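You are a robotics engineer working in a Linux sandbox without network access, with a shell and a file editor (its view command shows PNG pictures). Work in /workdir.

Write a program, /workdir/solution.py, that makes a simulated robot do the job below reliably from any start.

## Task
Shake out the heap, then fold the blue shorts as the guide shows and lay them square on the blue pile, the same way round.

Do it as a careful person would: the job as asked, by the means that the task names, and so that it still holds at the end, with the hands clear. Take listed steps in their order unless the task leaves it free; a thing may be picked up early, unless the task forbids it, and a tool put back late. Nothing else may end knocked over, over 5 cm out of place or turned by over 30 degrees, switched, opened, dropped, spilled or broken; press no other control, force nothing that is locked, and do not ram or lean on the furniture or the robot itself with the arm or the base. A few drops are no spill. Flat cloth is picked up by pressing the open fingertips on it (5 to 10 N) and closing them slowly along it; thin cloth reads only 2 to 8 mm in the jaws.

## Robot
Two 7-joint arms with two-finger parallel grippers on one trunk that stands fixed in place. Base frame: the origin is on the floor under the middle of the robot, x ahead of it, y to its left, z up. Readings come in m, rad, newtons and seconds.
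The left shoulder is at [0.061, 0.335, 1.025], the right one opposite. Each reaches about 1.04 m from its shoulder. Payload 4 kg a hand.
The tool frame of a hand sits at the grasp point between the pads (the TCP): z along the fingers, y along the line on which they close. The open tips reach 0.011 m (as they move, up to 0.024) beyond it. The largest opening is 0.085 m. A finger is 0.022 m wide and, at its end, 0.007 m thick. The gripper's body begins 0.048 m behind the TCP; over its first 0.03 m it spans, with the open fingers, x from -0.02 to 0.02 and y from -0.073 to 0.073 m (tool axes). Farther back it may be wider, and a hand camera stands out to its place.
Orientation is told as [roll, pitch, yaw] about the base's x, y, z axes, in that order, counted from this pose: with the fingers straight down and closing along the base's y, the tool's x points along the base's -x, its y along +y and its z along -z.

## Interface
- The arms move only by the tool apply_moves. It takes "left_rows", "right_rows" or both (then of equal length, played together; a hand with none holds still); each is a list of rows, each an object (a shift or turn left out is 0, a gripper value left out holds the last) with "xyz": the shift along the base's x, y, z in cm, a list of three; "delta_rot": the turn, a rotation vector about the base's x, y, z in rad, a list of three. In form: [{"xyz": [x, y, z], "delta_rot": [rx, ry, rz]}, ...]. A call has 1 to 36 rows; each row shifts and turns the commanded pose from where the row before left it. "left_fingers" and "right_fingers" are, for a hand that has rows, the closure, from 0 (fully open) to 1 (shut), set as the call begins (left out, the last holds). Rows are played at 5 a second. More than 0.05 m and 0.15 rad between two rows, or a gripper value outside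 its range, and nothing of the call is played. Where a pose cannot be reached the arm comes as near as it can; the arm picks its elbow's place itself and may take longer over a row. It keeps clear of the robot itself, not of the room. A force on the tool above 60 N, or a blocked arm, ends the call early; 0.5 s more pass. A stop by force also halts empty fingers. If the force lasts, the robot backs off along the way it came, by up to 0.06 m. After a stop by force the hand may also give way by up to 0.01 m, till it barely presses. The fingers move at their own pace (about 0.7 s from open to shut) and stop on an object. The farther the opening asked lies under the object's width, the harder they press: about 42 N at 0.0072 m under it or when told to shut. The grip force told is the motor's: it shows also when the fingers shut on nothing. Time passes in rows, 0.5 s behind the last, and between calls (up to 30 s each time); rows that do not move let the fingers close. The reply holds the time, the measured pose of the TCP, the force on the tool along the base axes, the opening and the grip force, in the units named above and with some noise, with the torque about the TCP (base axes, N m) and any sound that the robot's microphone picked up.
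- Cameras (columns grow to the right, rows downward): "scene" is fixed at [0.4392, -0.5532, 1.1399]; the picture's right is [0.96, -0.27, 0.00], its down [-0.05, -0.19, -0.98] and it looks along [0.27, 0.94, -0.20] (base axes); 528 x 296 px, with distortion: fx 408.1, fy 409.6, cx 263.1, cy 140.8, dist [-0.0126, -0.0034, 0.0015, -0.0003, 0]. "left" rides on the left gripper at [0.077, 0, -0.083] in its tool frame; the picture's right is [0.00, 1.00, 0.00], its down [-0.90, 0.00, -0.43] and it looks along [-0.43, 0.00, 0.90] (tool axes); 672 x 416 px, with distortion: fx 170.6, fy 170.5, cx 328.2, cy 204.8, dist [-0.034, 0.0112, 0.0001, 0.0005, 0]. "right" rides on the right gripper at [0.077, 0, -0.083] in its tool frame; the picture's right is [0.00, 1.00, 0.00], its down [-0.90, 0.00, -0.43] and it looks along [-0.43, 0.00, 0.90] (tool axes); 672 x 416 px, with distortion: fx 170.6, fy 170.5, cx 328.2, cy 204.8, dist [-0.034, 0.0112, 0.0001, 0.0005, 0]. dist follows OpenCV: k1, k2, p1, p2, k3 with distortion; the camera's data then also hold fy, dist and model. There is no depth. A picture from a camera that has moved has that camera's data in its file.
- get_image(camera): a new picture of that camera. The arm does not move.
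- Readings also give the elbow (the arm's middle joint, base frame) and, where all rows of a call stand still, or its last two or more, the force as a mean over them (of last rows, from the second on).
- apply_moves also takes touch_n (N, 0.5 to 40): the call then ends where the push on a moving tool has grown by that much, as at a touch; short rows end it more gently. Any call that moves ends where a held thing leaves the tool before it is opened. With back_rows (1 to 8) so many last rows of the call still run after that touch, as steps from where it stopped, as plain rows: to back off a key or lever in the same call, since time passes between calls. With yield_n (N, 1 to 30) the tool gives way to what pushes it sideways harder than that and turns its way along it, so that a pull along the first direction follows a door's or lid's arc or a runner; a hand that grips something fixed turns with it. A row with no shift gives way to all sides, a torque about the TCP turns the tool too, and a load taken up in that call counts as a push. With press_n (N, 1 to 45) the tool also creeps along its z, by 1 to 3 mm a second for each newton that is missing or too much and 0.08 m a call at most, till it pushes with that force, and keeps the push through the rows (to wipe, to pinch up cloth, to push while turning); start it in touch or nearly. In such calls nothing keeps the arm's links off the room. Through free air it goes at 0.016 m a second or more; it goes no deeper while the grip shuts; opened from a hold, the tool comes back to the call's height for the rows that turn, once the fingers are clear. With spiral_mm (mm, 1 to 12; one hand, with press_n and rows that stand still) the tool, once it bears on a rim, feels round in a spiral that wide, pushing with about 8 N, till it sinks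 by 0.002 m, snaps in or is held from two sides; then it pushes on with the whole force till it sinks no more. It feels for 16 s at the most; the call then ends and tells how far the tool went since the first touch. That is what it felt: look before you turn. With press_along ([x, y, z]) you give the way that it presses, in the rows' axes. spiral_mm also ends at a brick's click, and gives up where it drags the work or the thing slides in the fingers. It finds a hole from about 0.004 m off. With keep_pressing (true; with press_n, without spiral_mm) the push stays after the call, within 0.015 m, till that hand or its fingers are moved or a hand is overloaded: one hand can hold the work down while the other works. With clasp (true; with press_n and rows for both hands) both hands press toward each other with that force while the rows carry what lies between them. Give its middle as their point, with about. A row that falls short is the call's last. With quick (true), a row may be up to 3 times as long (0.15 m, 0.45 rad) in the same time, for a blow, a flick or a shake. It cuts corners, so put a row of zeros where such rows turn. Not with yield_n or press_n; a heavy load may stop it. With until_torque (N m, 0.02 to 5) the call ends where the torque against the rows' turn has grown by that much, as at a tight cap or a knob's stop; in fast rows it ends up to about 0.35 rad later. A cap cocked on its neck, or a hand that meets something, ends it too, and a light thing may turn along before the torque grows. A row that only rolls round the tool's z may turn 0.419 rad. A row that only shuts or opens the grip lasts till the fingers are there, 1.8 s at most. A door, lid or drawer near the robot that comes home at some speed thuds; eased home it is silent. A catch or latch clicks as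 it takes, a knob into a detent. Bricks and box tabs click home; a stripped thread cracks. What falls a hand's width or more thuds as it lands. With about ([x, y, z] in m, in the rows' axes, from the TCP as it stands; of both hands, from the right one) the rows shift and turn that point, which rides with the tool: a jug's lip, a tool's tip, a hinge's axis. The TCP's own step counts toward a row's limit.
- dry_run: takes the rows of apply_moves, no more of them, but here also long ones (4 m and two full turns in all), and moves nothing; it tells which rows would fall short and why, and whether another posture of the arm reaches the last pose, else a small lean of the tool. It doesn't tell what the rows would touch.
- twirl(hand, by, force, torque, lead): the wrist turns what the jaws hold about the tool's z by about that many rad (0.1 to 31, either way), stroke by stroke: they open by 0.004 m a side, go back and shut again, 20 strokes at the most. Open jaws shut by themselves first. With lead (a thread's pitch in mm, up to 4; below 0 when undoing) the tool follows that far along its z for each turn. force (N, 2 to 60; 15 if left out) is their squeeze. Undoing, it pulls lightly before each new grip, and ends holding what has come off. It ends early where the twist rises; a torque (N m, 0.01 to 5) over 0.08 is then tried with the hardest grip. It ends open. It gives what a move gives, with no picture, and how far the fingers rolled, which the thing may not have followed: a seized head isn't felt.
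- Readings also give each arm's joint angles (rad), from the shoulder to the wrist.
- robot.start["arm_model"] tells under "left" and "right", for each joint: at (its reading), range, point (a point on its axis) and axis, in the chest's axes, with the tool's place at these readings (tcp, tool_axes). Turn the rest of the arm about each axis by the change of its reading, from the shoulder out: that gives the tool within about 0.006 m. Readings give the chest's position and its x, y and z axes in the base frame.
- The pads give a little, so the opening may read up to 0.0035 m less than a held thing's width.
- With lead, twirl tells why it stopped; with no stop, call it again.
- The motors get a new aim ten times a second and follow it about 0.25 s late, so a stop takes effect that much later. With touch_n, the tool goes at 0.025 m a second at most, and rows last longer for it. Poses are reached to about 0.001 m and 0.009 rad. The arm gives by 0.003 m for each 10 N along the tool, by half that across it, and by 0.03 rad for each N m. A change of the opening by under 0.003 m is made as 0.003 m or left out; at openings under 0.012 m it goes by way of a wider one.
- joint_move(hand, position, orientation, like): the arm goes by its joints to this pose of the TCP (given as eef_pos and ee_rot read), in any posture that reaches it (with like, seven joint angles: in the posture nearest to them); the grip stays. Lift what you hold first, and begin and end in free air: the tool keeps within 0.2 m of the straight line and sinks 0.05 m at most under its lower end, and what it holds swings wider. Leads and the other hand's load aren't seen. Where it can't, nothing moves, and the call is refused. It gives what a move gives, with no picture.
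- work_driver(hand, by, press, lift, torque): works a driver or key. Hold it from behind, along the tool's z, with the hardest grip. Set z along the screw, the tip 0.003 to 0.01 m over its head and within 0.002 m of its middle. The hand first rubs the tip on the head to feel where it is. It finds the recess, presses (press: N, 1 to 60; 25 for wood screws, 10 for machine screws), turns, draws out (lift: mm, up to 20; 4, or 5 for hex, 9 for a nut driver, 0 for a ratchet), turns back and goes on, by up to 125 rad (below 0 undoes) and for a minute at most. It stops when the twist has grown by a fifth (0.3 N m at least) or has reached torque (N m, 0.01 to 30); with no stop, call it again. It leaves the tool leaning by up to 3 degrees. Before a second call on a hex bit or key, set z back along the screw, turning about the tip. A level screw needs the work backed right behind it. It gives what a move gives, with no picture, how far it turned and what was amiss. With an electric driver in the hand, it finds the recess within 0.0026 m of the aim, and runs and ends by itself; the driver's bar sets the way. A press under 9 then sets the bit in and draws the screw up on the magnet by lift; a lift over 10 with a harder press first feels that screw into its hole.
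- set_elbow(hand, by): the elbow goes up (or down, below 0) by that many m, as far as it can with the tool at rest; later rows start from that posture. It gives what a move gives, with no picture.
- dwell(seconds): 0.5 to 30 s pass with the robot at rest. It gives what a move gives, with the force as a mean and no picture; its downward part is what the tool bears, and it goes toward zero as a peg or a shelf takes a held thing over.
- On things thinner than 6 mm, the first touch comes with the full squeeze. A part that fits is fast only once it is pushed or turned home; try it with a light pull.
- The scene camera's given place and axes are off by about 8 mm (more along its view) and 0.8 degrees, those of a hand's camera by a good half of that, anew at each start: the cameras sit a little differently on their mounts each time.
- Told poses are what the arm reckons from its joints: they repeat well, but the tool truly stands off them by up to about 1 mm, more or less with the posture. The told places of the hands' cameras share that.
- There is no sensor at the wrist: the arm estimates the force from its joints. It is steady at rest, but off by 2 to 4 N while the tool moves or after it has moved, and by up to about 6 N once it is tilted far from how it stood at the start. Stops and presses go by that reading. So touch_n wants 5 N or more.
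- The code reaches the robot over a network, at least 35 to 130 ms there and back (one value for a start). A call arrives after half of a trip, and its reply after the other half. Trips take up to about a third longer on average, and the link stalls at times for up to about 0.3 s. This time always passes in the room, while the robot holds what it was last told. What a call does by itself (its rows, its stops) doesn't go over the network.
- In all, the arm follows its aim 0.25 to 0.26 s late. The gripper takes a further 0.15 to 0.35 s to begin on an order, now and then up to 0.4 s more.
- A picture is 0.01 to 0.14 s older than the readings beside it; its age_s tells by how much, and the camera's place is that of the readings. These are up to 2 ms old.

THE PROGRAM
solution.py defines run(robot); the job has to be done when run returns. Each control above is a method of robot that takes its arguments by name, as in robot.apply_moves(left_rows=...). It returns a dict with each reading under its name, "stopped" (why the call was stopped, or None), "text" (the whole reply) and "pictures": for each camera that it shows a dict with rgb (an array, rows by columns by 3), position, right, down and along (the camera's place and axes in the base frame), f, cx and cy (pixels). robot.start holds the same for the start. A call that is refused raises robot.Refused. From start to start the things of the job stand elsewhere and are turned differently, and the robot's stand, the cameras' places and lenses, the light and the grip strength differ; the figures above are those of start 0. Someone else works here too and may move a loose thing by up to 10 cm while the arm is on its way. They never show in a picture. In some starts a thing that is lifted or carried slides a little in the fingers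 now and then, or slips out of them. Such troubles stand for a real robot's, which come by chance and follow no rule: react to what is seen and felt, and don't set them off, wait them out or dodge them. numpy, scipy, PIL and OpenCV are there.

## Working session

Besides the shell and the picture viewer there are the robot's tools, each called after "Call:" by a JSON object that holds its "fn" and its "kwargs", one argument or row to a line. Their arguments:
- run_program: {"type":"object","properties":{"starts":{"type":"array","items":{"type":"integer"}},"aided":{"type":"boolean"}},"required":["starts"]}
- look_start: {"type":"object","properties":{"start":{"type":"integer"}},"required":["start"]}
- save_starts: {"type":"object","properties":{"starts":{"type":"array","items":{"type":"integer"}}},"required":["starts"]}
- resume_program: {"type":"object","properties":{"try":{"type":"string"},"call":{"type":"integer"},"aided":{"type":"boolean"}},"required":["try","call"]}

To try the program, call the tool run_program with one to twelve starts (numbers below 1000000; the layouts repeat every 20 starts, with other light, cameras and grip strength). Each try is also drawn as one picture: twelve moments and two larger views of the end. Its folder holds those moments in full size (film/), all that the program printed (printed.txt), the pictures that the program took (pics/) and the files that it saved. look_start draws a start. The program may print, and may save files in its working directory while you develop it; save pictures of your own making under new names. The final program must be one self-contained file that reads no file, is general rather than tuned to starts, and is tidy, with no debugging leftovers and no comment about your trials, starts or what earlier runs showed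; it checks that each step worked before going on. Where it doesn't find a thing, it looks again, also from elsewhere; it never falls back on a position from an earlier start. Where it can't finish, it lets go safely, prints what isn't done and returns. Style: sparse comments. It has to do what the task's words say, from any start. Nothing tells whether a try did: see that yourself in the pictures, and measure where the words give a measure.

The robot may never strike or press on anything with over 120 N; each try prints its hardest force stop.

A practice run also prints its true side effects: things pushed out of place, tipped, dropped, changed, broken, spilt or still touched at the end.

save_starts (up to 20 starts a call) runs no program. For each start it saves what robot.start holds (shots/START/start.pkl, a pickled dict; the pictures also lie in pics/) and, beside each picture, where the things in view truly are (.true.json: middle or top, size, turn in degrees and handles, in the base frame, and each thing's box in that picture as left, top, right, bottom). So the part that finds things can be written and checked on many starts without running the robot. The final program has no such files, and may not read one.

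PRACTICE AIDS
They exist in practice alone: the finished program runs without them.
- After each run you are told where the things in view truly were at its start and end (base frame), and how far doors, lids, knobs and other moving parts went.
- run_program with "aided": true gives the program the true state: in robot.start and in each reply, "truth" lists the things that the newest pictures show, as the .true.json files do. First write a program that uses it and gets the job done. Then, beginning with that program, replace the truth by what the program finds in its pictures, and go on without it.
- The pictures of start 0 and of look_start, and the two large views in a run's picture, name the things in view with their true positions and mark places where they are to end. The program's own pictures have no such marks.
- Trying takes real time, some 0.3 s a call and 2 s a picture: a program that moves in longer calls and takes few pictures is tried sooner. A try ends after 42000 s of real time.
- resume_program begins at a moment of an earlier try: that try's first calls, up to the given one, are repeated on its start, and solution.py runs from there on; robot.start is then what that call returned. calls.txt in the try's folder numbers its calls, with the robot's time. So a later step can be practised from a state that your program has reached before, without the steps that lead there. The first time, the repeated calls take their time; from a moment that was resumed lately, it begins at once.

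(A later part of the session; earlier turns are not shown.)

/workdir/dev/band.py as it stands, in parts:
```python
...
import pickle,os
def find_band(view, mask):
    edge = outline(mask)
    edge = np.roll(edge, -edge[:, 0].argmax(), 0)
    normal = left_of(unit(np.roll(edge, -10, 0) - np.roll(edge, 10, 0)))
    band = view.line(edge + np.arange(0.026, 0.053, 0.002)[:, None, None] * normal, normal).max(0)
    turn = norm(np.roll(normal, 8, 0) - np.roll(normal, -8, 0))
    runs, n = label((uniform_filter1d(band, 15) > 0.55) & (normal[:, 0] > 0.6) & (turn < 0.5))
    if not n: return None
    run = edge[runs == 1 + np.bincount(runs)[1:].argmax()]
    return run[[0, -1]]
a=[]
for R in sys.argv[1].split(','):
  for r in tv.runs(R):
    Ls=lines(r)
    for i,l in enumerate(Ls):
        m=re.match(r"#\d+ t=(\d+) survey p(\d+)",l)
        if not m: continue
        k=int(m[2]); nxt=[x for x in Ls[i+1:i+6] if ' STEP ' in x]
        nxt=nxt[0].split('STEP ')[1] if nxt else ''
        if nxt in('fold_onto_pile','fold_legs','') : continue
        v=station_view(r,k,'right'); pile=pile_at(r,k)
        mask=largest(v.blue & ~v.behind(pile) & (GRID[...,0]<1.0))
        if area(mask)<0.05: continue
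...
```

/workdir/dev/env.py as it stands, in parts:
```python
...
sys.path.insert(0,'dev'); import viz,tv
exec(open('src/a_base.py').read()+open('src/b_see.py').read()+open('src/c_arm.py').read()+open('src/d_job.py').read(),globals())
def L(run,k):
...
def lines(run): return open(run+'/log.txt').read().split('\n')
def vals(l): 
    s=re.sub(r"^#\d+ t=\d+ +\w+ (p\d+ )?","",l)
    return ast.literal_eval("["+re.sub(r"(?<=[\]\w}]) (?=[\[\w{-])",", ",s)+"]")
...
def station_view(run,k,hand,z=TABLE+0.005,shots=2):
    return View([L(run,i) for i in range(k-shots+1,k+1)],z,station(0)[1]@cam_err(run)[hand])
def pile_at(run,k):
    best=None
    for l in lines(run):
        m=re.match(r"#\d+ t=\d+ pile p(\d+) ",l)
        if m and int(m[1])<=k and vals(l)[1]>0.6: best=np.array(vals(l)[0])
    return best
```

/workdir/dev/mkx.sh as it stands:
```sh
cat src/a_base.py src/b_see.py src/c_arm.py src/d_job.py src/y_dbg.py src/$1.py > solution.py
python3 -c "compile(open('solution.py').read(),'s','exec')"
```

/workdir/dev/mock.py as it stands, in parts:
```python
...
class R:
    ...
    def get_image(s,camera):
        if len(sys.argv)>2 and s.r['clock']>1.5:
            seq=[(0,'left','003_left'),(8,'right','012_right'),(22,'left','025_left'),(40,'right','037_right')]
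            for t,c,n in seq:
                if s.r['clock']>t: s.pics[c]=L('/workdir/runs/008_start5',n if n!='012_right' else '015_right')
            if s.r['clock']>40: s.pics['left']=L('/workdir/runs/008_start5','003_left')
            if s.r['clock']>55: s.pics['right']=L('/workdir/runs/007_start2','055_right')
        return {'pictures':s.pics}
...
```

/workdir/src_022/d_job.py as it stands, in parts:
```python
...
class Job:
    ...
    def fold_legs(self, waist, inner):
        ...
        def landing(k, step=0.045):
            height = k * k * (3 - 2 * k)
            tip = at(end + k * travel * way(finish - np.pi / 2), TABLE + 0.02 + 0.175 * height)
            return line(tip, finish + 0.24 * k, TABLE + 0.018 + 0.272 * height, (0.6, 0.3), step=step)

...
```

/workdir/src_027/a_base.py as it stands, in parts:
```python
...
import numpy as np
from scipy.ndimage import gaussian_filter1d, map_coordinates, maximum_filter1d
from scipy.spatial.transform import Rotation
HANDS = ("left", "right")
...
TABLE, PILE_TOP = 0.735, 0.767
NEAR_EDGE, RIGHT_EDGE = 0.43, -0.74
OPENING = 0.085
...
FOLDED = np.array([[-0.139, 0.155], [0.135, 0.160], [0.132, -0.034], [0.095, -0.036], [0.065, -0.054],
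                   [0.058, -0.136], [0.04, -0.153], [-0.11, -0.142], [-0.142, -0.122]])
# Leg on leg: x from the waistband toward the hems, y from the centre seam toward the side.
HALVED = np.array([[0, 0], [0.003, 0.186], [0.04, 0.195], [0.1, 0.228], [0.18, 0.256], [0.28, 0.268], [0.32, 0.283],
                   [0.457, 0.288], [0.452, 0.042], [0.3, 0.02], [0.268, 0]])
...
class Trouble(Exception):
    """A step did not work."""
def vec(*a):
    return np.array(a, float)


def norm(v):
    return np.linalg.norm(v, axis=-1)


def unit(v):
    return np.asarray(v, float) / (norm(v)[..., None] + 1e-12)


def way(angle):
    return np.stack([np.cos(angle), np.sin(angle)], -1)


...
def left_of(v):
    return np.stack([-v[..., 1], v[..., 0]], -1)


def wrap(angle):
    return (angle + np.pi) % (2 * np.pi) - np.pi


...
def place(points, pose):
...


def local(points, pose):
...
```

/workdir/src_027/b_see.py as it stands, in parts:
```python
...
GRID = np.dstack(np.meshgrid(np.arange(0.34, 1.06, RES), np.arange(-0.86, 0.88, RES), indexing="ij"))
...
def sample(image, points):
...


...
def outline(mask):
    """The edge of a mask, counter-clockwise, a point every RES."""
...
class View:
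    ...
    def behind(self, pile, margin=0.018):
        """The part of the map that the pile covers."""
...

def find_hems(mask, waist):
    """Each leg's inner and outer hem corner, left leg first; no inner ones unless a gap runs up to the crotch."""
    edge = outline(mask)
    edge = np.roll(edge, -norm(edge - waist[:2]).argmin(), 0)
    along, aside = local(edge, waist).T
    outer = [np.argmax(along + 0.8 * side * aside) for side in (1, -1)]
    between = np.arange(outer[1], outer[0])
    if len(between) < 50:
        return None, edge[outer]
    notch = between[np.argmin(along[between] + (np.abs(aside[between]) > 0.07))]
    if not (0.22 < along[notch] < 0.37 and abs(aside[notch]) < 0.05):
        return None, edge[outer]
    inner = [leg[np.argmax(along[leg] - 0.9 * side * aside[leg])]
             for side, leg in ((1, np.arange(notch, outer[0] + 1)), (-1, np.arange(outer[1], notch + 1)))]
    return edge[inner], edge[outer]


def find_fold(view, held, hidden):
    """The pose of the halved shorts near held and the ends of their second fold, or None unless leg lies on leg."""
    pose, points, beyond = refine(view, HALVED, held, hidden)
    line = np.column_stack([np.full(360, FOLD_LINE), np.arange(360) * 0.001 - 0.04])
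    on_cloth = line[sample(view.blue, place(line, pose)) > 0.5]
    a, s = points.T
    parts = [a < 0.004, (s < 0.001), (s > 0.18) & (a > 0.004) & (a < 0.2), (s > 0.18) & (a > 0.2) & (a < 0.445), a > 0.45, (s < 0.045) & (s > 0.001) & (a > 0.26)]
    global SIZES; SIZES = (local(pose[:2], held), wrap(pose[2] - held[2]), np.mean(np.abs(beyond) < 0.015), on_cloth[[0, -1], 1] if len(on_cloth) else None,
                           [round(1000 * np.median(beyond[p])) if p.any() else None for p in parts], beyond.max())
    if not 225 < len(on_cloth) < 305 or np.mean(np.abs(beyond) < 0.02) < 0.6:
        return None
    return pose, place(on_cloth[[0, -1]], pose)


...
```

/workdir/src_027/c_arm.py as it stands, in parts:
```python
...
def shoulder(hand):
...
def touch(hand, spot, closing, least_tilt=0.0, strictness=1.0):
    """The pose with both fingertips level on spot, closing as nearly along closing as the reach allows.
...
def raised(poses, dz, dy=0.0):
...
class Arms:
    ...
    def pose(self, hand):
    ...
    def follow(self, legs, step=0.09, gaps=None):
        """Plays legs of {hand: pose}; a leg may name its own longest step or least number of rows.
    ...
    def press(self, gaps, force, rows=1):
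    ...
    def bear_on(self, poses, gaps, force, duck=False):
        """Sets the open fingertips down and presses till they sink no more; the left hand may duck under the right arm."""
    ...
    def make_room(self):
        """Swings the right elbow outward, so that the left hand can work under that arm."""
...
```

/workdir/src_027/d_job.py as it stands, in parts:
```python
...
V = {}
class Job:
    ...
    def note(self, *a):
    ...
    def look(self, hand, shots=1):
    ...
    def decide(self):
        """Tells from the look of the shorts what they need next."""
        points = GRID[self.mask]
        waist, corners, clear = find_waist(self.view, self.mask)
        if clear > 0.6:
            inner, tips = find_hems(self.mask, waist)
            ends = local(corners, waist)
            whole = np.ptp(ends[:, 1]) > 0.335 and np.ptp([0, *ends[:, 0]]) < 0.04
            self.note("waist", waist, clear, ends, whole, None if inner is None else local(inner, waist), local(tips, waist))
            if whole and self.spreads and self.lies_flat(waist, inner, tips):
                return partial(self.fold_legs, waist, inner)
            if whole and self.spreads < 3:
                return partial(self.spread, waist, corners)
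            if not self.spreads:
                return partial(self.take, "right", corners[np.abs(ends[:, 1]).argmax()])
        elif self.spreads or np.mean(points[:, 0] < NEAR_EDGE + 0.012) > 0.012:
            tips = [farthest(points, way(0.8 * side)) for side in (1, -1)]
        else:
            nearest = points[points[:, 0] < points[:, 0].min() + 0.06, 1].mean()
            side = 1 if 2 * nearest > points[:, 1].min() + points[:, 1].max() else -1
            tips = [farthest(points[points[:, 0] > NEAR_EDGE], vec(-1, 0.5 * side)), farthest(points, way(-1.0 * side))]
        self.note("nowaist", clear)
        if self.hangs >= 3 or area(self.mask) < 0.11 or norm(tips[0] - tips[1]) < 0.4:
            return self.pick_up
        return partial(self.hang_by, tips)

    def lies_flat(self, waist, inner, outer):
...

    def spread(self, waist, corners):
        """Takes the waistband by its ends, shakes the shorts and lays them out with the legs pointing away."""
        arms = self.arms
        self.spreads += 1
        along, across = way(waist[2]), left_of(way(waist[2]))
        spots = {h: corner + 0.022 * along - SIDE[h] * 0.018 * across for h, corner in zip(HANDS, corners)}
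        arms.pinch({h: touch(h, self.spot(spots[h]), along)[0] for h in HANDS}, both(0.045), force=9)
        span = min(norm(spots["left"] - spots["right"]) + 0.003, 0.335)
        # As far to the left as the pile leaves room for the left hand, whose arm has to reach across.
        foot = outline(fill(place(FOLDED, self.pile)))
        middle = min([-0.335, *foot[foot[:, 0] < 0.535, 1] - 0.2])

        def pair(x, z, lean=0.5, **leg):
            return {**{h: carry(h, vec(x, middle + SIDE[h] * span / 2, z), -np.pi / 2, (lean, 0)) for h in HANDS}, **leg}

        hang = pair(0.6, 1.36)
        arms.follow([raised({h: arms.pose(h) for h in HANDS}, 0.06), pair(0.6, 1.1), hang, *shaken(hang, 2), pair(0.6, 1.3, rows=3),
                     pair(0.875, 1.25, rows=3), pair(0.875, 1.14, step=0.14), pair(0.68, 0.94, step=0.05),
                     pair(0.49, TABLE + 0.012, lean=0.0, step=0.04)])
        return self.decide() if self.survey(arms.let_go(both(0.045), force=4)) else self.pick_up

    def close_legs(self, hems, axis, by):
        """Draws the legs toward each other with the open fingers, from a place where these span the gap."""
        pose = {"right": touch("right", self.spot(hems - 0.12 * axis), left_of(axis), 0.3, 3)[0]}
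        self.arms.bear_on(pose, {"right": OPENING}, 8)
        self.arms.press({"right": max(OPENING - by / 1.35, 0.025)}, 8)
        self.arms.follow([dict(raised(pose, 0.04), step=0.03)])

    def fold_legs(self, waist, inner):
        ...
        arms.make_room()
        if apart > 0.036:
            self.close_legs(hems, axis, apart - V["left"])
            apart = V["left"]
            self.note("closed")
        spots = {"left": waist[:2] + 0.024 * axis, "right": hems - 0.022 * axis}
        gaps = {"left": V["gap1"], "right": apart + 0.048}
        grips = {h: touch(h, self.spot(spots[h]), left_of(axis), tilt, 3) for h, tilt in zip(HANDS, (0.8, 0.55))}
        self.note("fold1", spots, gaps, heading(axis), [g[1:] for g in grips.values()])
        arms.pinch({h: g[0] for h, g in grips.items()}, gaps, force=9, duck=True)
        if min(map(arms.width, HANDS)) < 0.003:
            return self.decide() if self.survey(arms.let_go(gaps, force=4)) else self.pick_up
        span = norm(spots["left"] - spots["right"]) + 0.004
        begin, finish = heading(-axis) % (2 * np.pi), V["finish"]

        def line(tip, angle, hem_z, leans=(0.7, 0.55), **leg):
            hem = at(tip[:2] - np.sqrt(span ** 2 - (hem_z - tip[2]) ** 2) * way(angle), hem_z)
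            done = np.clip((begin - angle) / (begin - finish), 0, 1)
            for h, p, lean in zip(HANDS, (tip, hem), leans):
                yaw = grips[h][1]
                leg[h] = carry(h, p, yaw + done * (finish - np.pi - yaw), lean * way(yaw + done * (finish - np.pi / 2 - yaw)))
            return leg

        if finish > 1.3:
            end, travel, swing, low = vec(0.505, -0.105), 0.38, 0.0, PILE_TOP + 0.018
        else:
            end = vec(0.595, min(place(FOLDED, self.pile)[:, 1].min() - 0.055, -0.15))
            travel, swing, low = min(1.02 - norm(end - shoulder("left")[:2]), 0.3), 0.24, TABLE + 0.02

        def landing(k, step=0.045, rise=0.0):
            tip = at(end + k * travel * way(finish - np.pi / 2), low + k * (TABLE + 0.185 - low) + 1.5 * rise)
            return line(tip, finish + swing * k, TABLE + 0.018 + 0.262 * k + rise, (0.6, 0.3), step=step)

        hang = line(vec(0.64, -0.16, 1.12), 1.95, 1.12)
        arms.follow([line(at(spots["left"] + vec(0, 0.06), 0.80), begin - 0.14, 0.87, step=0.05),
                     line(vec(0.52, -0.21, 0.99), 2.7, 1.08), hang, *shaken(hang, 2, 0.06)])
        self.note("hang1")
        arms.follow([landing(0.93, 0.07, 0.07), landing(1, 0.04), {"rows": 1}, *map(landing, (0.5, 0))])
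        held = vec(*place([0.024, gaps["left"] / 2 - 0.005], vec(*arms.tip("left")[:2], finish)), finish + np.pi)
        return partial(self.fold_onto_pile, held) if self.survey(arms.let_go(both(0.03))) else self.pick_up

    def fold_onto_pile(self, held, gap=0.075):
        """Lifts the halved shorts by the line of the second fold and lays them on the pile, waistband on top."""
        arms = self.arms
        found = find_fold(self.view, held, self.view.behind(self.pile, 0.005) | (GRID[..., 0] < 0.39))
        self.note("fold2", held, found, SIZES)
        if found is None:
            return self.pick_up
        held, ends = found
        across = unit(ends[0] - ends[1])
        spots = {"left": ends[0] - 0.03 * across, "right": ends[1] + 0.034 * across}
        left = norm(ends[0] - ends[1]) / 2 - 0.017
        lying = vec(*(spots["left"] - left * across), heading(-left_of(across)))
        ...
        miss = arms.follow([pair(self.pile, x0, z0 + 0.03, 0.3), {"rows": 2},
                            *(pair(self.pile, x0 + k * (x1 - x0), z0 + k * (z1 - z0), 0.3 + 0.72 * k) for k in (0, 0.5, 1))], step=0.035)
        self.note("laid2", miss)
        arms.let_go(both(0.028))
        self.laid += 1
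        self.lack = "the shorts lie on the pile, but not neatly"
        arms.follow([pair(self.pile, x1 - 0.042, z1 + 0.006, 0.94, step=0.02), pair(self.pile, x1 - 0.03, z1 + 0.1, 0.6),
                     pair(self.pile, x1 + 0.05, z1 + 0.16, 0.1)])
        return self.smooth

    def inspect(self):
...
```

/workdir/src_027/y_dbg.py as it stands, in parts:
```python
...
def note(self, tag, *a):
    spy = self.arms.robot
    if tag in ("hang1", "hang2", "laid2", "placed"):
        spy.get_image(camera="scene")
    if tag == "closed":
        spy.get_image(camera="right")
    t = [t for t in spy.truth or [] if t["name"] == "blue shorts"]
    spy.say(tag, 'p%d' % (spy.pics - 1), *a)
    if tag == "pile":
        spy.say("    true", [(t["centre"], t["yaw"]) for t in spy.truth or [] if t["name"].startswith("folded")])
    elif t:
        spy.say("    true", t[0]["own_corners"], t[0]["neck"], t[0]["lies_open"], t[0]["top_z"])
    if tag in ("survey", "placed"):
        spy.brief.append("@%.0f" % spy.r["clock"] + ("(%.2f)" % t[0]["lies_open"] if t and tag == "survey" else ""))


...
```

View /workdir/v/b.png

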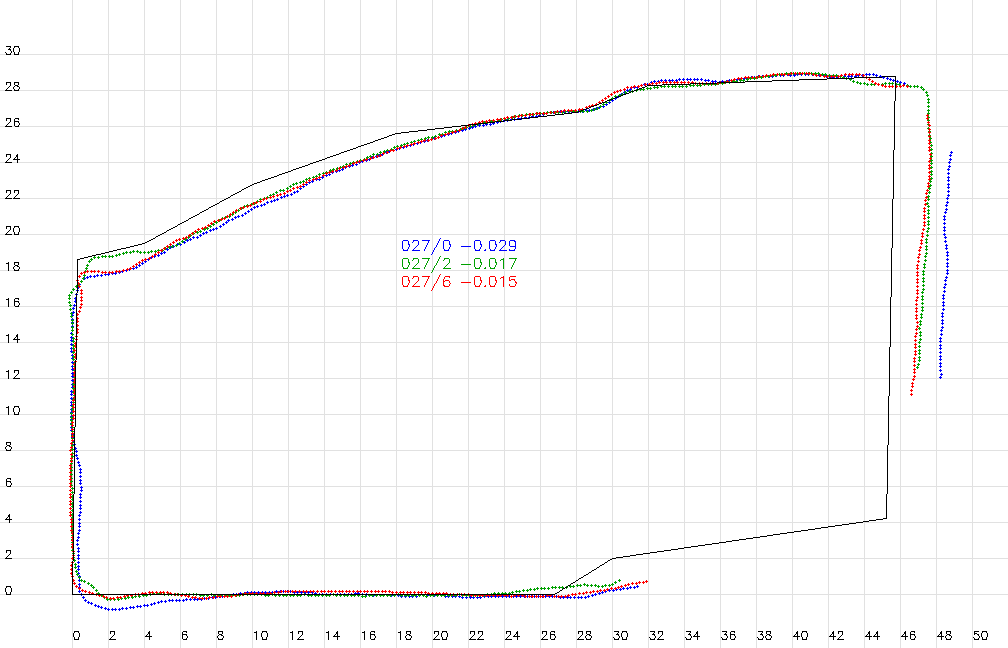

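```bash
cd /workdir; python3 - <<'E'
def sub(p,pairs):
    s=open(p).read()
    for a,b in pairs:
        assert s.count(a)==1,(p,a,s.count(a))
        s=s.replace(a,b)
    open(p,'w').write(s)
def between(p,a,b):
    s=open(p).read(); i=s.index(a); return s[i:s.index(b,i)]
sub('src/a_base.py',[(between('src/a_base.py','HALVED =','\n\n\nclass'),'''HALVED = np.array([[0, 0], [0.002, 0.18], [0.035, 0.184], [0.1, 0.217], [0.18, 0.248], [0.24, 0.265], [0.285, 0.27],
                   [0.32, 0.283], [0.42, 0.289], [0.479, 0.283], [0.467, 0.03], [0.29, 0.002]])
BAND_WIDTH, FOLD_LINE = 0.038, 0.268'''),
("from scipy.ndimage import gaussian_filter1d, map_coordinates, maximum_filter1d","from scipy.ndimage import binary_closing, gaussian_filter1d, label, map_coordinates, maximum_filter1d")])
sub('src/b_see.py',[('''def find_hems(''','''def find_band(view, mask):
    """The left and right end of the longest stretch of waistband along the near edge, if it gives both hands a hold."""
    edge = outline(mask)
    edge = np.roll(edge, -edge[:, 0].argmax(), 0)
    normal = left_of(unit(np.roll(edge, -10, 0) - np.roll(edge, 10, 0)))
    band = view.line(edge + np.arange(0.026, 0.053, 0.002)[:, None, None] * normal, normal).max(0)
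    straight = (normal[:, 0] > 0.6) & (norm(np.roll(normal, 8, 0) - np.roll(normal, -8, 0)) < 0.5)
    runs, _ = label(binary_closing((gaussian_filter1d(band, 4) > 0.55) & straight, iterations=8))
    ends = edge[runs == 1 + np.bincount(runs, minlength=2)[1:].argmax()]
    if len(ends) and norm(ends[0] - ends[-1]) > 0.19:
        return ends[[0, -1]] + 0.018 * unit(ends[[0, -1]] - ends[[-1, 0]])
    return None


def gap_at(view, point, across):
    """The middle and the width of the gap between the legs on the line through point."""
    line = point + np.arange(-0.08, 0.08, 0.001)[:, None] * across
    bare = line[sample(view.blue, line) < 0.5]
    return np.median(bare, 0) if len(bare) else point, len(bare) * 0.001


def find_hems('''),
(between('src/b_see.py','    parts = [a < 0.004','    return pose, place(on_cloth'),'''    parts = [a < 0.004, (s < 0.002) & (a > 0.004), (s > 0.17) & (a > 0.004) & (a < 0.2), (s > 0.18) & (a > 0.2) & (a < 0.465), a > 0.465, (s < 0.045) & (s > 0.002) & (a > 0.26)]
    global SIZES; SIZES = (local(pose[:2], held), wrap(pose[2] - held[2]), np.mean(np.abs(beyond) < 0.015), on_cloth[[0, -1], 1] if len(on_cloth) else None,
                           [round(1000 * np.median(beyond[p])) if p.any() else None for p in parts], beyond.max(), len(beyond))
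    if not 248 < len(on_cloth) < 288 or np.mean(np.abs(beyond) < 0.015) < 0.85:
        return None
''')])
p='src/d_job.py'
sub(p,[(between(p,'        if clear > 0.6:\n','        elif self.spreads or'),'''        ends = local(corners, waist)
        if clear > 0.6 and np.ptp(ends[:, 1]) > 0.335 and np.ptp([0, *ends[:, 0]]) < 0.04:
            inner, outer = find_hems(self.mask, waist)
            self.note("waist", waist, clear, ends, True, None if inner is None else local(inner, waist), local(outer, waist))
            if self.spreads and self.lies_flat(waist, inner, outer):
                return partial(self.fold_legs, waist, inner)
        else:
            corners = find_band(self.view, self.mask)
            self.note("band", corners, clear)
        if corners is not None and self.spreads < 3:
            return partial(self.spread, corners)
'''),
('        elif self.spreads or','        if self.spreads or'),
('    def spread(self, waist, corners):','    def spread(self, corners):'),
('        along, across = way(waist[2]), left_of(way(waist[2]))\n','        across = unit(corners[0] - corners[1])\n        along = -left_of(across)\n'),
(between(p,'    def close_legs(','        self.note("fold1"'),'''    def close_legs(self, hems, axis):
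        """Draws the legs together with the open fingers, from where these span the gap; returns the gap left at the hems."""
        arms, view, across = self.arms, self.view, left_of(axis)

        def over(spot):
            return {"right": touch("right", self.spot(spot), across, 0.4, 3)[0]}

        for tries_left in range(3, -1, -1):
            gaps = [gap_at(view, hems - back * axis, across) for back in np.arange(0.026, 0.13, 0.01)]
            self.note("gap", gaps[0], [g[1] for g in gaps])
            if gaps[0][1] < 0.016 or not tries_left:
                return gaps[0]
            spot, width = min(gaps, key=lambda gap: max(gap[1], 0.047))
            arms.bear_on(over(spot), {"right": OPENING}, 9)
            arms.press({"right": OPENING - min(width, 0.05)}, 9)
            arms.follow([dict(raised(over(spot), 0.03), step=0.03), raised(over(hems - 0.13 * axis), 0.05), {"rows": 2}])
            view = arms.look("right")
            self.note("closed")

    def fold_legs(self, waist, inner):
        """Lifts the shorts by their centre line, so that leg hangs on leg, and lays them down beside the pile."""
        arms = self.arms
        axis = unit(inner.mean(0) - waist[:2])
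        arms.make_room()
        hems, apart = self.close_legs(inner.mean(0), axis)
        spots = {"left": waist[:2] + 0.024 * axis, "right": hems}
        gaps = {"left": 0.04, "right": min(apart + V["bite"], OPENING)}
        grips = {h: touch(h, self.spot(spots[h]), left_of(axis), tilt, 3) for h, tilt in zip(HANDS, (0.8, 0.55))}
'''),
('V["finish"]','1.0'),
(between(p,'        if finish > 1.3:','        def landing('),'''        end = vec(0.595, min(place(FOLDED, self.pile)[:, 1].min() - 0.055, -0.15))
        travel = min(1.02 - norm(end - shoulder("left")[:2]), 0.3)

'''),
('low + k * (TABLE + 0.185 - low) + 1.5 * rise','TABLE + 0.02 + 0.165 * k + 1.5 * rise'),
('finish + swing * k','finish + 0.24 * k'),
('''        self.note("hang1")
''','''        self.note("hang1")
        if arms.width("right") < 0.0027:
            raise Trouble("a leg dropped out of the fingers")
'''),
('''        found = find_fold(self.view, held, self.view.behind(self.pile, 0.005) | (GRID[..., 0] < 0.39))''',
'''        off_table = (GRID[..., 0] < NEAR_EDGE - 0.02) | (GRID[..., 1] < RIGHT_EDGE - 0.03)
        found = find_fold(self.view, held, self.view.behind(self.pile, 0.005) | off_table)'''),
('''        return self.smooth
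''','''        return self.smooth
'''),
])
sub('src/y_dbg.py',[('''    if tag == "closed":
        spy.get_image(camera="right")
''',''),('''("hang1", "hang2", "laid2", "placed")''','''("hang1", "hang2", "laid2", "placed", "pat")''')])
E
cat > dev/ff.py <<'E'
exec(open('dev/env.py').read())
for R in sys.argv[1].split(','):
  for r in tv.runs(R):
    for l in lines(r):
        m=re.match(r"#\d+ t=(\d+) fold2 p(\d+)",l)
        if not m: continue
        k=int(m[2]); held=np.array(vals(l)[0]); v=station_view(r,k,'right'); pile=pile_at(r,k)
        f=find_fold(v,held,v.behind(pile,0.005)|(GRID[...,0]<NEAR_EDGE-0.02)|(GRID[...,1]<RIGHT_EDGE-0.03))
        print(r,k,f is not None,[np.round(x,3).tolist() if not isinstance(x,list) and x is not None else x for x in SIZES])
E
python3 dev/ff.py 027; python3 dev/band.py 022,027 | grep -c ok
```

```text
runs/027_start0 18 True [[-0.022, 0.006], -0.038, 1.0, [-0.001, 0.269], [5, 0, 0, 1, 2, None], 0.007, 87]
runs/027_start2 18 True [[-0.017, 0.005], -0.05, 1.0, [0.004, 0.269], [-1, 0, 1, 0, 0, None], 0.007, 90]
runs/027_start3 18 False [[-0.027, 0.029], -0.112, 0.963, [0.018, 0.263], [None, -1, 12, -1, 0, 0], 0.042, 81]
runs/027_start5 29 True [[-0.015, -0.011], -0.033, 1.0, [-0.006, 0.271], [9, 1, 0, 1, 1, None], 0.01, 79]
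runs/027_start6 18 True [[-0.024, 0.007], -0.045, 1.0, [-0.001, 0.268], [-1, 0, 0, 1, -1, None], 0.003, 88]
runs/027_start7 18 False [[0.005, -0.022], 0.026, 0.67, [0.027, 0.319], [52, -8, 52, 8, -8, 9], 0.052, 91]
runs/027_start9 28 True [[-0.022, -0.009], -0.016, 1.0, [-0.001, 0.261], [3, 1, 1, 0, 0, None], 0.01, 76]
runs/027_start10 25 False [[0.009, -0.009], 0.001, 0.619, [0.02, 0.262], [52, -3, 52, -3, -2, None], 0.052, 84]
runs/027_start11 18 False [[0.002, -0.01], -0.012, 0.615, [0.036, 0.319], [43, -12, 52, -10, -12, -7], 0.052, 96]
37
```

```bash
cd /workdir && ls && wc -l src/*.py && cat dev/mk.sh && cat src/a_base.py
```

```text
dev
pics
runs
shots
solution.py
src
src_011
src_019
src_022
src_027
start0
v
   71 src/a_base.py
  239 src/b_see.py
  221 src/c_arm.py
  351 src/d_job.py
   16 src/e_run.py
   66 src/y_dbg.py
   18 src/z_cal.py
   47 src/z_dry.py
   33 src/z_exp.py
   63 src/z_pin.py
   31 src/z_reach.py
 1156 total
cat src/a_base.py src/b_see.py src/c_arm.py src/d_job.py src/y_dbg.py src/z_exp.py > solution.py
"""Shakes out a heap of shorts, folds them as the guide shows and lays them on their pile."""
import re
from functools import partial

import cv2
import numpy as np
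from scipy.ndimage import binary_closing, gaussian_filter1d, label, map_coordinates, maximum_filter1d
from scipy.spatial.transform import Rotation

HANDS = ("left", "right")
OTHER = {"left": "right", "right": "left"}
SIDE = {"left": 1.0, "right": -1.0}
TABLE, PILE_TOP = 0.735, 0.767
NEAR_EDGE, RIGHT_EDGE = 0.43, -0.74
OPENING = 0.085

# A folded pair seen from above: x toward the waistband, y toward the centre seam.
FOLD_X, BAND_X = -0.139, 0.134
FOLDED = np.array([[-0.139, 0.155], [0.135, 0.160], [0.132, -0.034], [0.095, -0.036], [0.065, -0.054],
                   [0.058, -0.136], [0.04, -0.153], [-0.11, -0.142], [-0.142, -0.122]])
# Leg on leg: x from the waistband toward the hems, y from the centre seam toward the side.
HALVED = np.array([[0, 0], [0.002, 0.18], [0.035, 0.184], [0.1, 0.217], [0.18, 0.248], [0.24, 0.265], [0.285, 0.27],
                   [0.32, 0.283], [0.42, 0.289], [0.479, 0.283], [0.467, 0.03], [0.29, 0.002]])
BAND_WIDTH, FOLD_LINE = 0.038, 0.268


class Trouble(Exception):
    """A step did not work."""


def vec(*a):
    return np.array(a, float)


def norm(v):
    return np.linalg.norm(v, axis=-1)


def unit(v):
    return np.asarray(v, float) / (norm(v)[..., None] + 1e-12)


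def way(angle):
    return np.stack([np.cos(angle), np.sin(angle)], -1)


def heading(v):
    return float(np.arctan2(v[1], v[0]))


def left_of(v):
    return np.stack([-v[..., 1], v[..., 0]], -1)


def wrap(angle):
    return (angle + np.pi) % (2 * np.pi) - np.pi


def at(xy, z):
    return vec(xy[0], xy[1], z)


def place(points, pose):
    x = way(pose[2])
    return np.asarray(points, float) @ np.array([x, left_of(x)]) + pose[:2]


def local(points, pose):
    x = way(pose[2])
    return (np.asarray(points, float) - pose[:2]) @ np.array([x, left_of(x)]).T
```

```bash
cd /workdir && cat src/b_see.py
```

```text
# ---------------------------------------------------------------- seeing

RES = 0.002
GRID = np.dstack(np.meshgrid(np.arange(0.34, 1.06, RES), np.arange(-0.86, 0.88, RES), indexing="ij"))


def project(pic, points):
    d = points - pic["position"]
    depth = d @ pic["along"]
    x, y = (d @ pic[k] / np.maximum(depth, 1e-3) for k in ("right", "down"))
    k1, k2, p1, p2, k3 = pic["dist"]
    r2 = np.minimum(x * x + y * y, 20)
    gain = 1 + k1 * r2 + k2 * r2 ** 2 + k3 * r2 ** 3
    u = pic["f"] * (x * gain + 2 * p1 * x * y + p2 * (r2 + 2 * x * x)) + pic["cx"]
    v = pic["fy"] * (y * gain + p1 * (r2 + 2 * y * y) + 2 * p2 * x * y) + pic["cy"]
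    hidden = (depth < 0.01) | (r2 > 7)
    return (np.where(hidden, -1e3, c).astype(np.float32) for c in (u, v))


def sample(image, points):
    cells = (np.asarray(points) - GRID[0, 0]) / RES
    return map_coordinates(image.astype(np.float32, copy=False), np.moveaxis(cells, -1, 0), order=1)


def disc(radius):
    n = 2 * round(radius / RES) + 1
    return cv2.getStructuringElement(cv2.MORPH_ELLIPSE, (n, n))


def fill(polygon, margin=0.0):
    mask = np.zeros(GRID.shape[:2], np.uint8)
    cv2.fillPoly(mask, [np.round((polygon - GRID[0, 0])[:, ::-1] / RES * 16).astype(np.int32)], 1, shift=4)
    return cv2.dilate(mask, disc(margin)) > 0


def area(mask):
    return np.count_nonzero(mask) * RES ** 2


def largest(mask):
    mask = cv2.morphologyEx(mask.astype(np.uint8), cv2.MORPH_OPEN, disc(0.004))
    n, labels, stats, _ = cv2.connectedComponentsWithStats(mask)
    return labels == (1 + stats[1:, 4].argmax() if n > 1 else -1)


def outline(mask):
    """The edge of a mask, counter-clockwise, a point every RES."""
    contour = max(cv2.findContours(mask.astype(np.uint8), cv2.RETR_EXTERNAL, cv2.CHAIN_APPROX_NONE)[0], key=len)
    edge = gaussian_filter1d(contour[:, 0, ::-1] * RES + GRID[0, 0], 1.0, axis=0, mode="wrap")
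    if (left_of(edge) * np.roll(edge, -1, 0)).sum() < 0:
        edge = edge[::-1]
    run = np.r_[0, np.cumsum(norm(np.diff(edge, axis=0)))]
    return np.column_stack([np.interp(np.arange(0, run[-1], RES), run, c) for c in edge.T])


def inward(mask, tip, radius=0.05):
    points = GRID[mask]
    return unit(points[norm(points - tip) < radius].mean(0) - tip)


def farthest(points, direction):
    reach = points @ direction
    ends = points[reach > reach.max() - 0.003]
    return ends[norm(ends - ends.mean(0)).argmin()]


class View:
    """Pictures from a hand at rest, redrawn as a map of the plane at height z; error is that of the camera's place."""

    def __init__(self, pics, z=TABLE + 0.005, error=0.0):
        pic = dict(pics[-1], position=np.asarray(pics[-1]["position"]) - error)
        u, v = project(pic, np.dstack([GRID, np.full(GRID.shape[:2], z)]))
        rows, columns = pic["rgb"].shape[:2]
        fingers = np.clip(228 + 0.6 * (np.abs(u - pic["cx"]) - 95), 228, rows - 2)
        self.eye, self.z = pic["position"], z
        self.seen = (u > 1) & (u < columns - 2) & (v > 1) & (v < fingers)
        rgb = np.mean([p["rgb"] for p in pics], 0, dtype=np.float32)
        red, _, blue = cv2.split(cv2.GaussianBlur(rgb, (0, 0), 0.9))
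        self.blue = (cv2.remap((blue - red) / (blue + red + 15), u, v, cv2.INTER_LINEAR) > 0.07) & self.seen
        shade = cv2.GaussianBlur(cv2.remap(np.log(rgb.sum(2) + 10), u, v, cv2.INTER_CUBIC), (0, 0), 1.3)
        inside = cv2.erode(self.blue.astype(np.uint8), disc(0.008))
        self.bends = [cv2.Sobel(shade, -1, dy, 2 - dy, ksize=3) / 4 * inside for dy in range(3)]

    def behind(self, pile, margin=0.018):
        """The part of the map that the pile covers."""
        foot = place(FOLDED, pile)
        top = self.eye[:2] + (foot - self.eye[:2]) * (self.eye[2] - self.z) / (self.eye[2] - PILE_TOP)
        return fill(foot, margin) | fill(top, margin)

    def line(self, points, across):
        """How clearly a dark line passes through the points, square to across; 1 is a stitched seam."""
        xx, xy, yy = (sample(b, points) for b in self.bends)
        a, b = across[..., 0], across[..., 1]
        sharp = xx * a * a + 2 * xy * a * b + yy * b * b
        return np.clip((sharp - np.abs(xx + yy - sharp)) / 0.008, 0, 1)


def shift_between(first, second):
    """How far the cloth in the second view lies from where it lies in the first; both are from one place."""
    common = cv2.erode((first.seen & second.seen).astype(np.uint8), disc(0.03)) * (norm(GRID - first.eye[:2]) < 0.27)
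    images = [cv2.GaussianBlur(view.blue.astype(np.float32), (0, 0), 3) for view in (first, second)]
    try:
        match, warp = cv2.findTransformECC(*images, np.eye(2, 3, dtype=np.float32), cv2.MOTION_TRANSLATION,
                                           (cv2.TERM_CRITERIA_COUNT, 30, 0), common, 1)
    except cv2.error:
        return None
    return warp[::-1, 2] * RES if match > 0.97 else None


def refine(view, shape, pose, hidden=None):
    """Moves a clockwise shape from pose onto the edge of the blue.

    Returns its pose, the points along it that are in view, and how far the blue reaches beyond each."""
    sides = [(a + k * (b - a), left_of(unit(b - a))) for a, b in zip(shape, np.roll(shape, -1, 0))
             for k in np.arange(0.015, norm(b - a) - 0.012, 0.01) / norm(b - a)]
    points, normals = map(np.array, zip(*sides))
    rays = points + np.arange(-0.03, 0.04, 0.001)[:, None, None] * normals
    terms = np.column_stack([normals, (left_of(points) * normals).sum(1), np.ones(len(points))])
    grown = -0.004
    for _ in range(8):
        beyond = sample(view.blue, place(rays, pose)).sum(0) * 0.001 - 0.03
        clear = np.ones(len(points), bool) if hidden is None else ~sample(hidden, place(rays, pose)).any(0)
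        weight = clear / (1 + ((beyond - grown) / 0.008) ** 2)
        x, y, turn, grown = np.linalg.lstsq(terms * weight[:, None], beyond * weight, rcond=None)[0]
        pose = vec(*place([x, y], pose), pose[2] + turn)
    return pose, points[clear], (beyond - np.clip(grown, -0.012, 0.003))[clear]


def fit_pile(view, near=None):
    """The pose of the pile and the share of its outline that is seen there."""
    score = np.where(view.seen, view.blue * 2.0 - 1, 0).astype(np.float32)[::2, ::2]
    allowed = True if near is None else norm(GRID[::2, ::2] - near[:2]) < 0.14
    best = (-1.0, ())
    for angle in np.arange(-0.8, 0.8, 0.05):
        shape = np.zeros((131, 131), np.uint8)
        corners = place(0.96 * FOLDED, vec(0, 0, angle)) / (2 * RES) + 65
        cv2.fillPoly(shape, [np.round(corners[:, ::-1] * 16).astype(np.int32)], 1, shift=4)
        ring = cv2.dilate(shape, np.ones((9, 9))) - shape
        fit = cv2.filter2D(score, -1, shape.astype(np.float32) - ring, borderType=cv2.BORDER_CONSTANT)
        fit = fit * allowed / (shape.sum() + ring.sum())
        i, j = np.unravel_index(fit.argmax(), fit.shape)
        best = max(best, (fit[i, j], (*GRID[2 * i, 2 * j], angle)))
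    pose, _, beyond = refine(view, FOLDED, np.array(best[1]))
    return pose, np.mean(np.abs(beyond) < 0.007)


def find_waist(view, mask):
    """Finds the centre seam meeting the waistband's stitching along the near edge of the cloth.

    Returns the waist's pose (its middle, looking down the seam), its left and right corner, and how clear it is."""
    edge = outline(mask)
    n = len(edge)
    normal = left_of(unit(np.roll(edge, -10, 0) - np.roll(edge, 10, 0)))
    depths = np.arange(0.024, 0.057, 0.002)[:, None, None]
    band = view.line(edge + depths * normal, normal).max(0)
    beside = [np.mean([np.roll(band, side * k) for k in range(5, 50)], 0) for side in (1, -1)]
    straight = norm(np.roll(edge, 50, 0) - np.roll(edge, -50, 0)) > 0.16
    slants = np.arange(-0.45, 0.46, 0.03)
    steps = np.arange(0.015, 0.15, 0.004)[:, None, None]
    seams = []
    for slant in slants:
        axis = normal * np.cos(slant) + left_of(normal) * np.sin(slant)
        ray = view.line(edge + BAND_WIDTH * normal + steps * axis, left_of(axis))
        seams.append((ray + maximum_filter1d(ray, 3, axis=1, mode="wrap")).mean(0) / 2 * (axis[:, 0] > 0.82))
    score = np.min([np.max(seams, 0), *beside], 0) * straight
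    i = score.argmax()
    angle = heading(normal[i]) + slants[np.argmax(seams, 0)[i]]
    middle = edge[i] + BAND_WIDTH * (normal[i] - way(angle))
    bulge = ((np.roll(edge, -12, 0) + np.roll(edge, 12, 0) - 2 * edge) * normal).sum(1)
    arcs = np.arange(50, 115)
    corners = []
    for side in (-1, 1):
        where = (i + side * arcs) % n
        corners.append(edge[where[np.argmax(bulge[where] - 0.1 * np.abs(arcs * RES - 0.18))]])
    return vec(*middle, wrap(angle)), np.array(corners), score[i]


def find_band(view, mask):
    """The left and right end of the longest stretch of waistband along the near edge, if it gives both hands a hold."""
    edge = outline(mask)
    edge = np.roll(edge, -edge[:, 0].argmax(), 0)
    normal = left_of(unit(np.roll(edge, -10, 0) - np.roll(edge, 10, 0)))
    band = view.line(edge + np.arange(0.026, 0.053, 0.002)[:, None, None] * normal, normal).max(0)
    straight = (normal[:, 0] > 0.6) & (norm(np.roll(normal, 8, 0) - np.roll(normal, -8, 0)) < 0.5)
    runs, _ = label(binary_closing((gaussian_filter1d(band, 4) > 0.55) & straight, iterations=8))
    ends = edge[runs == 1 + np.bincount(runs, minlength=2)[1:].argmax()]
    if len(ends) and norm(ends[0] - ends[-1]) > 0.19:
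        return ends[[0, -1]] + 0.018 * unit(ends[[0, -1]] - ends[[-1, 0]])
    return None


def gap_at(view, point, across):
    """The middle and the width of the gap between the legs on the line through point."""
    line = point + np.arange(-0.08, 0.08, 0.001)[:, None] * across
    bare = line[sample(view.blue, line) < 0.5]
    return np.median(bare, 0) if len(bare) else point, len(bare) * 0.001


def find_hems(mask, waist):
    """Each leg's inner and outer hem corner, left leg first; no inner ones unless a gap runs up to the crotch."""
    edge = outline(mask)
    edge = np.roll(edge, -norm(edge - waist[:2]).argmin(), 0)
    along, aside = local(edge, waist).T
    outer = [np.argmax(along + 0.8 * side * aside) for side in (1, -1)]
    between = np.arange(outer[1], outer[0])
    if len(between) < 50:
        return None, edge[outer]
    notch = between[np.argmin(along[between] + (np.abs(aside[between]) > 0.07))]
    if not (0.22 < along[notch] < 0.37 and abs(aside[notch]) < 0.05):
        return None, edge[outer]
    inner = [leg[np.argmax(along[leg] - 0.9 * side * aside[leg])]
             for side, leg in ((1, np.arange(notch, outer[0] + 1)), (-1, np.arange(outer[1], notch + 1)))]
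    return edge[inner], edge[outer]


def find_fold(view, held, hidden):
    """The pose of the halved shorts near held and the ends of their second fold, or None unless leg lies on leg."""
    pose, points, beyond = refine(view, HALVED, held, hidden)
    line = np.column_stack([np.full(360, FOLD_LINE), np.arange(360) * 0.001 - 0.04])
    on_cloth = line[sample(view.blue, place(line, pose)) > 0.5]
    a, s = points.T
    parts = [a < 0.004, (s < 0.002) & (a > 0.004), (s > 0.17) & (a > 0.004) & (a < 0.2), (s > 0.18) & (a > 0.2) & (a < 0.465), a > 0.465, (s < 0.045) & (s > 0.002) & (a > 0.26)]
    global SIZES; SIZES = (local(pose[:2], held), wrap(pose[2] - held[2]), np.mean(np.abs(beyond) < 0.015), on_cloth[[0, -1], 1] if len(on_cloth) else None,
                           [round(1000 * np.median(beyond[p])) if p.any() else None for p in parts], beyond.max(), len(beyond))
    if not 248 < len(on_cloth) < 288 or np.mean(np.abs(beyond) < 0.015) < 0.85:
        return None
    return pose, place(on_cloth[[0, -1]], pose)


def judge(view, pile):
    """How far the cloth on the pile sticks out beyond it, and how clearly a waistband shows in its place."""
    x, y = local(outline(largest(view.blue & fill(place(FOLDED, pile), 0.2))), pile).T
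    directions = way(np.arange(8) * np.pi / 4).T
    out = ((np.column_stack([x, y]) @ directions).max(0) - (FOLDED @ directions).max(0))
    run = np.arange(0.02, 0.13, 0.004)
    band = max(view.line(place(np.column_stack([depth + slant * (run - 0.075), run]), pile), way(pile[2] - slant)).mean()
               for depth in BAND_X - BAND_WIDTH + np.arange(-0.022, 0.025, 0.002) for slant in np.arange(-0.24, 0.25, 0.03))
    return out, band
```

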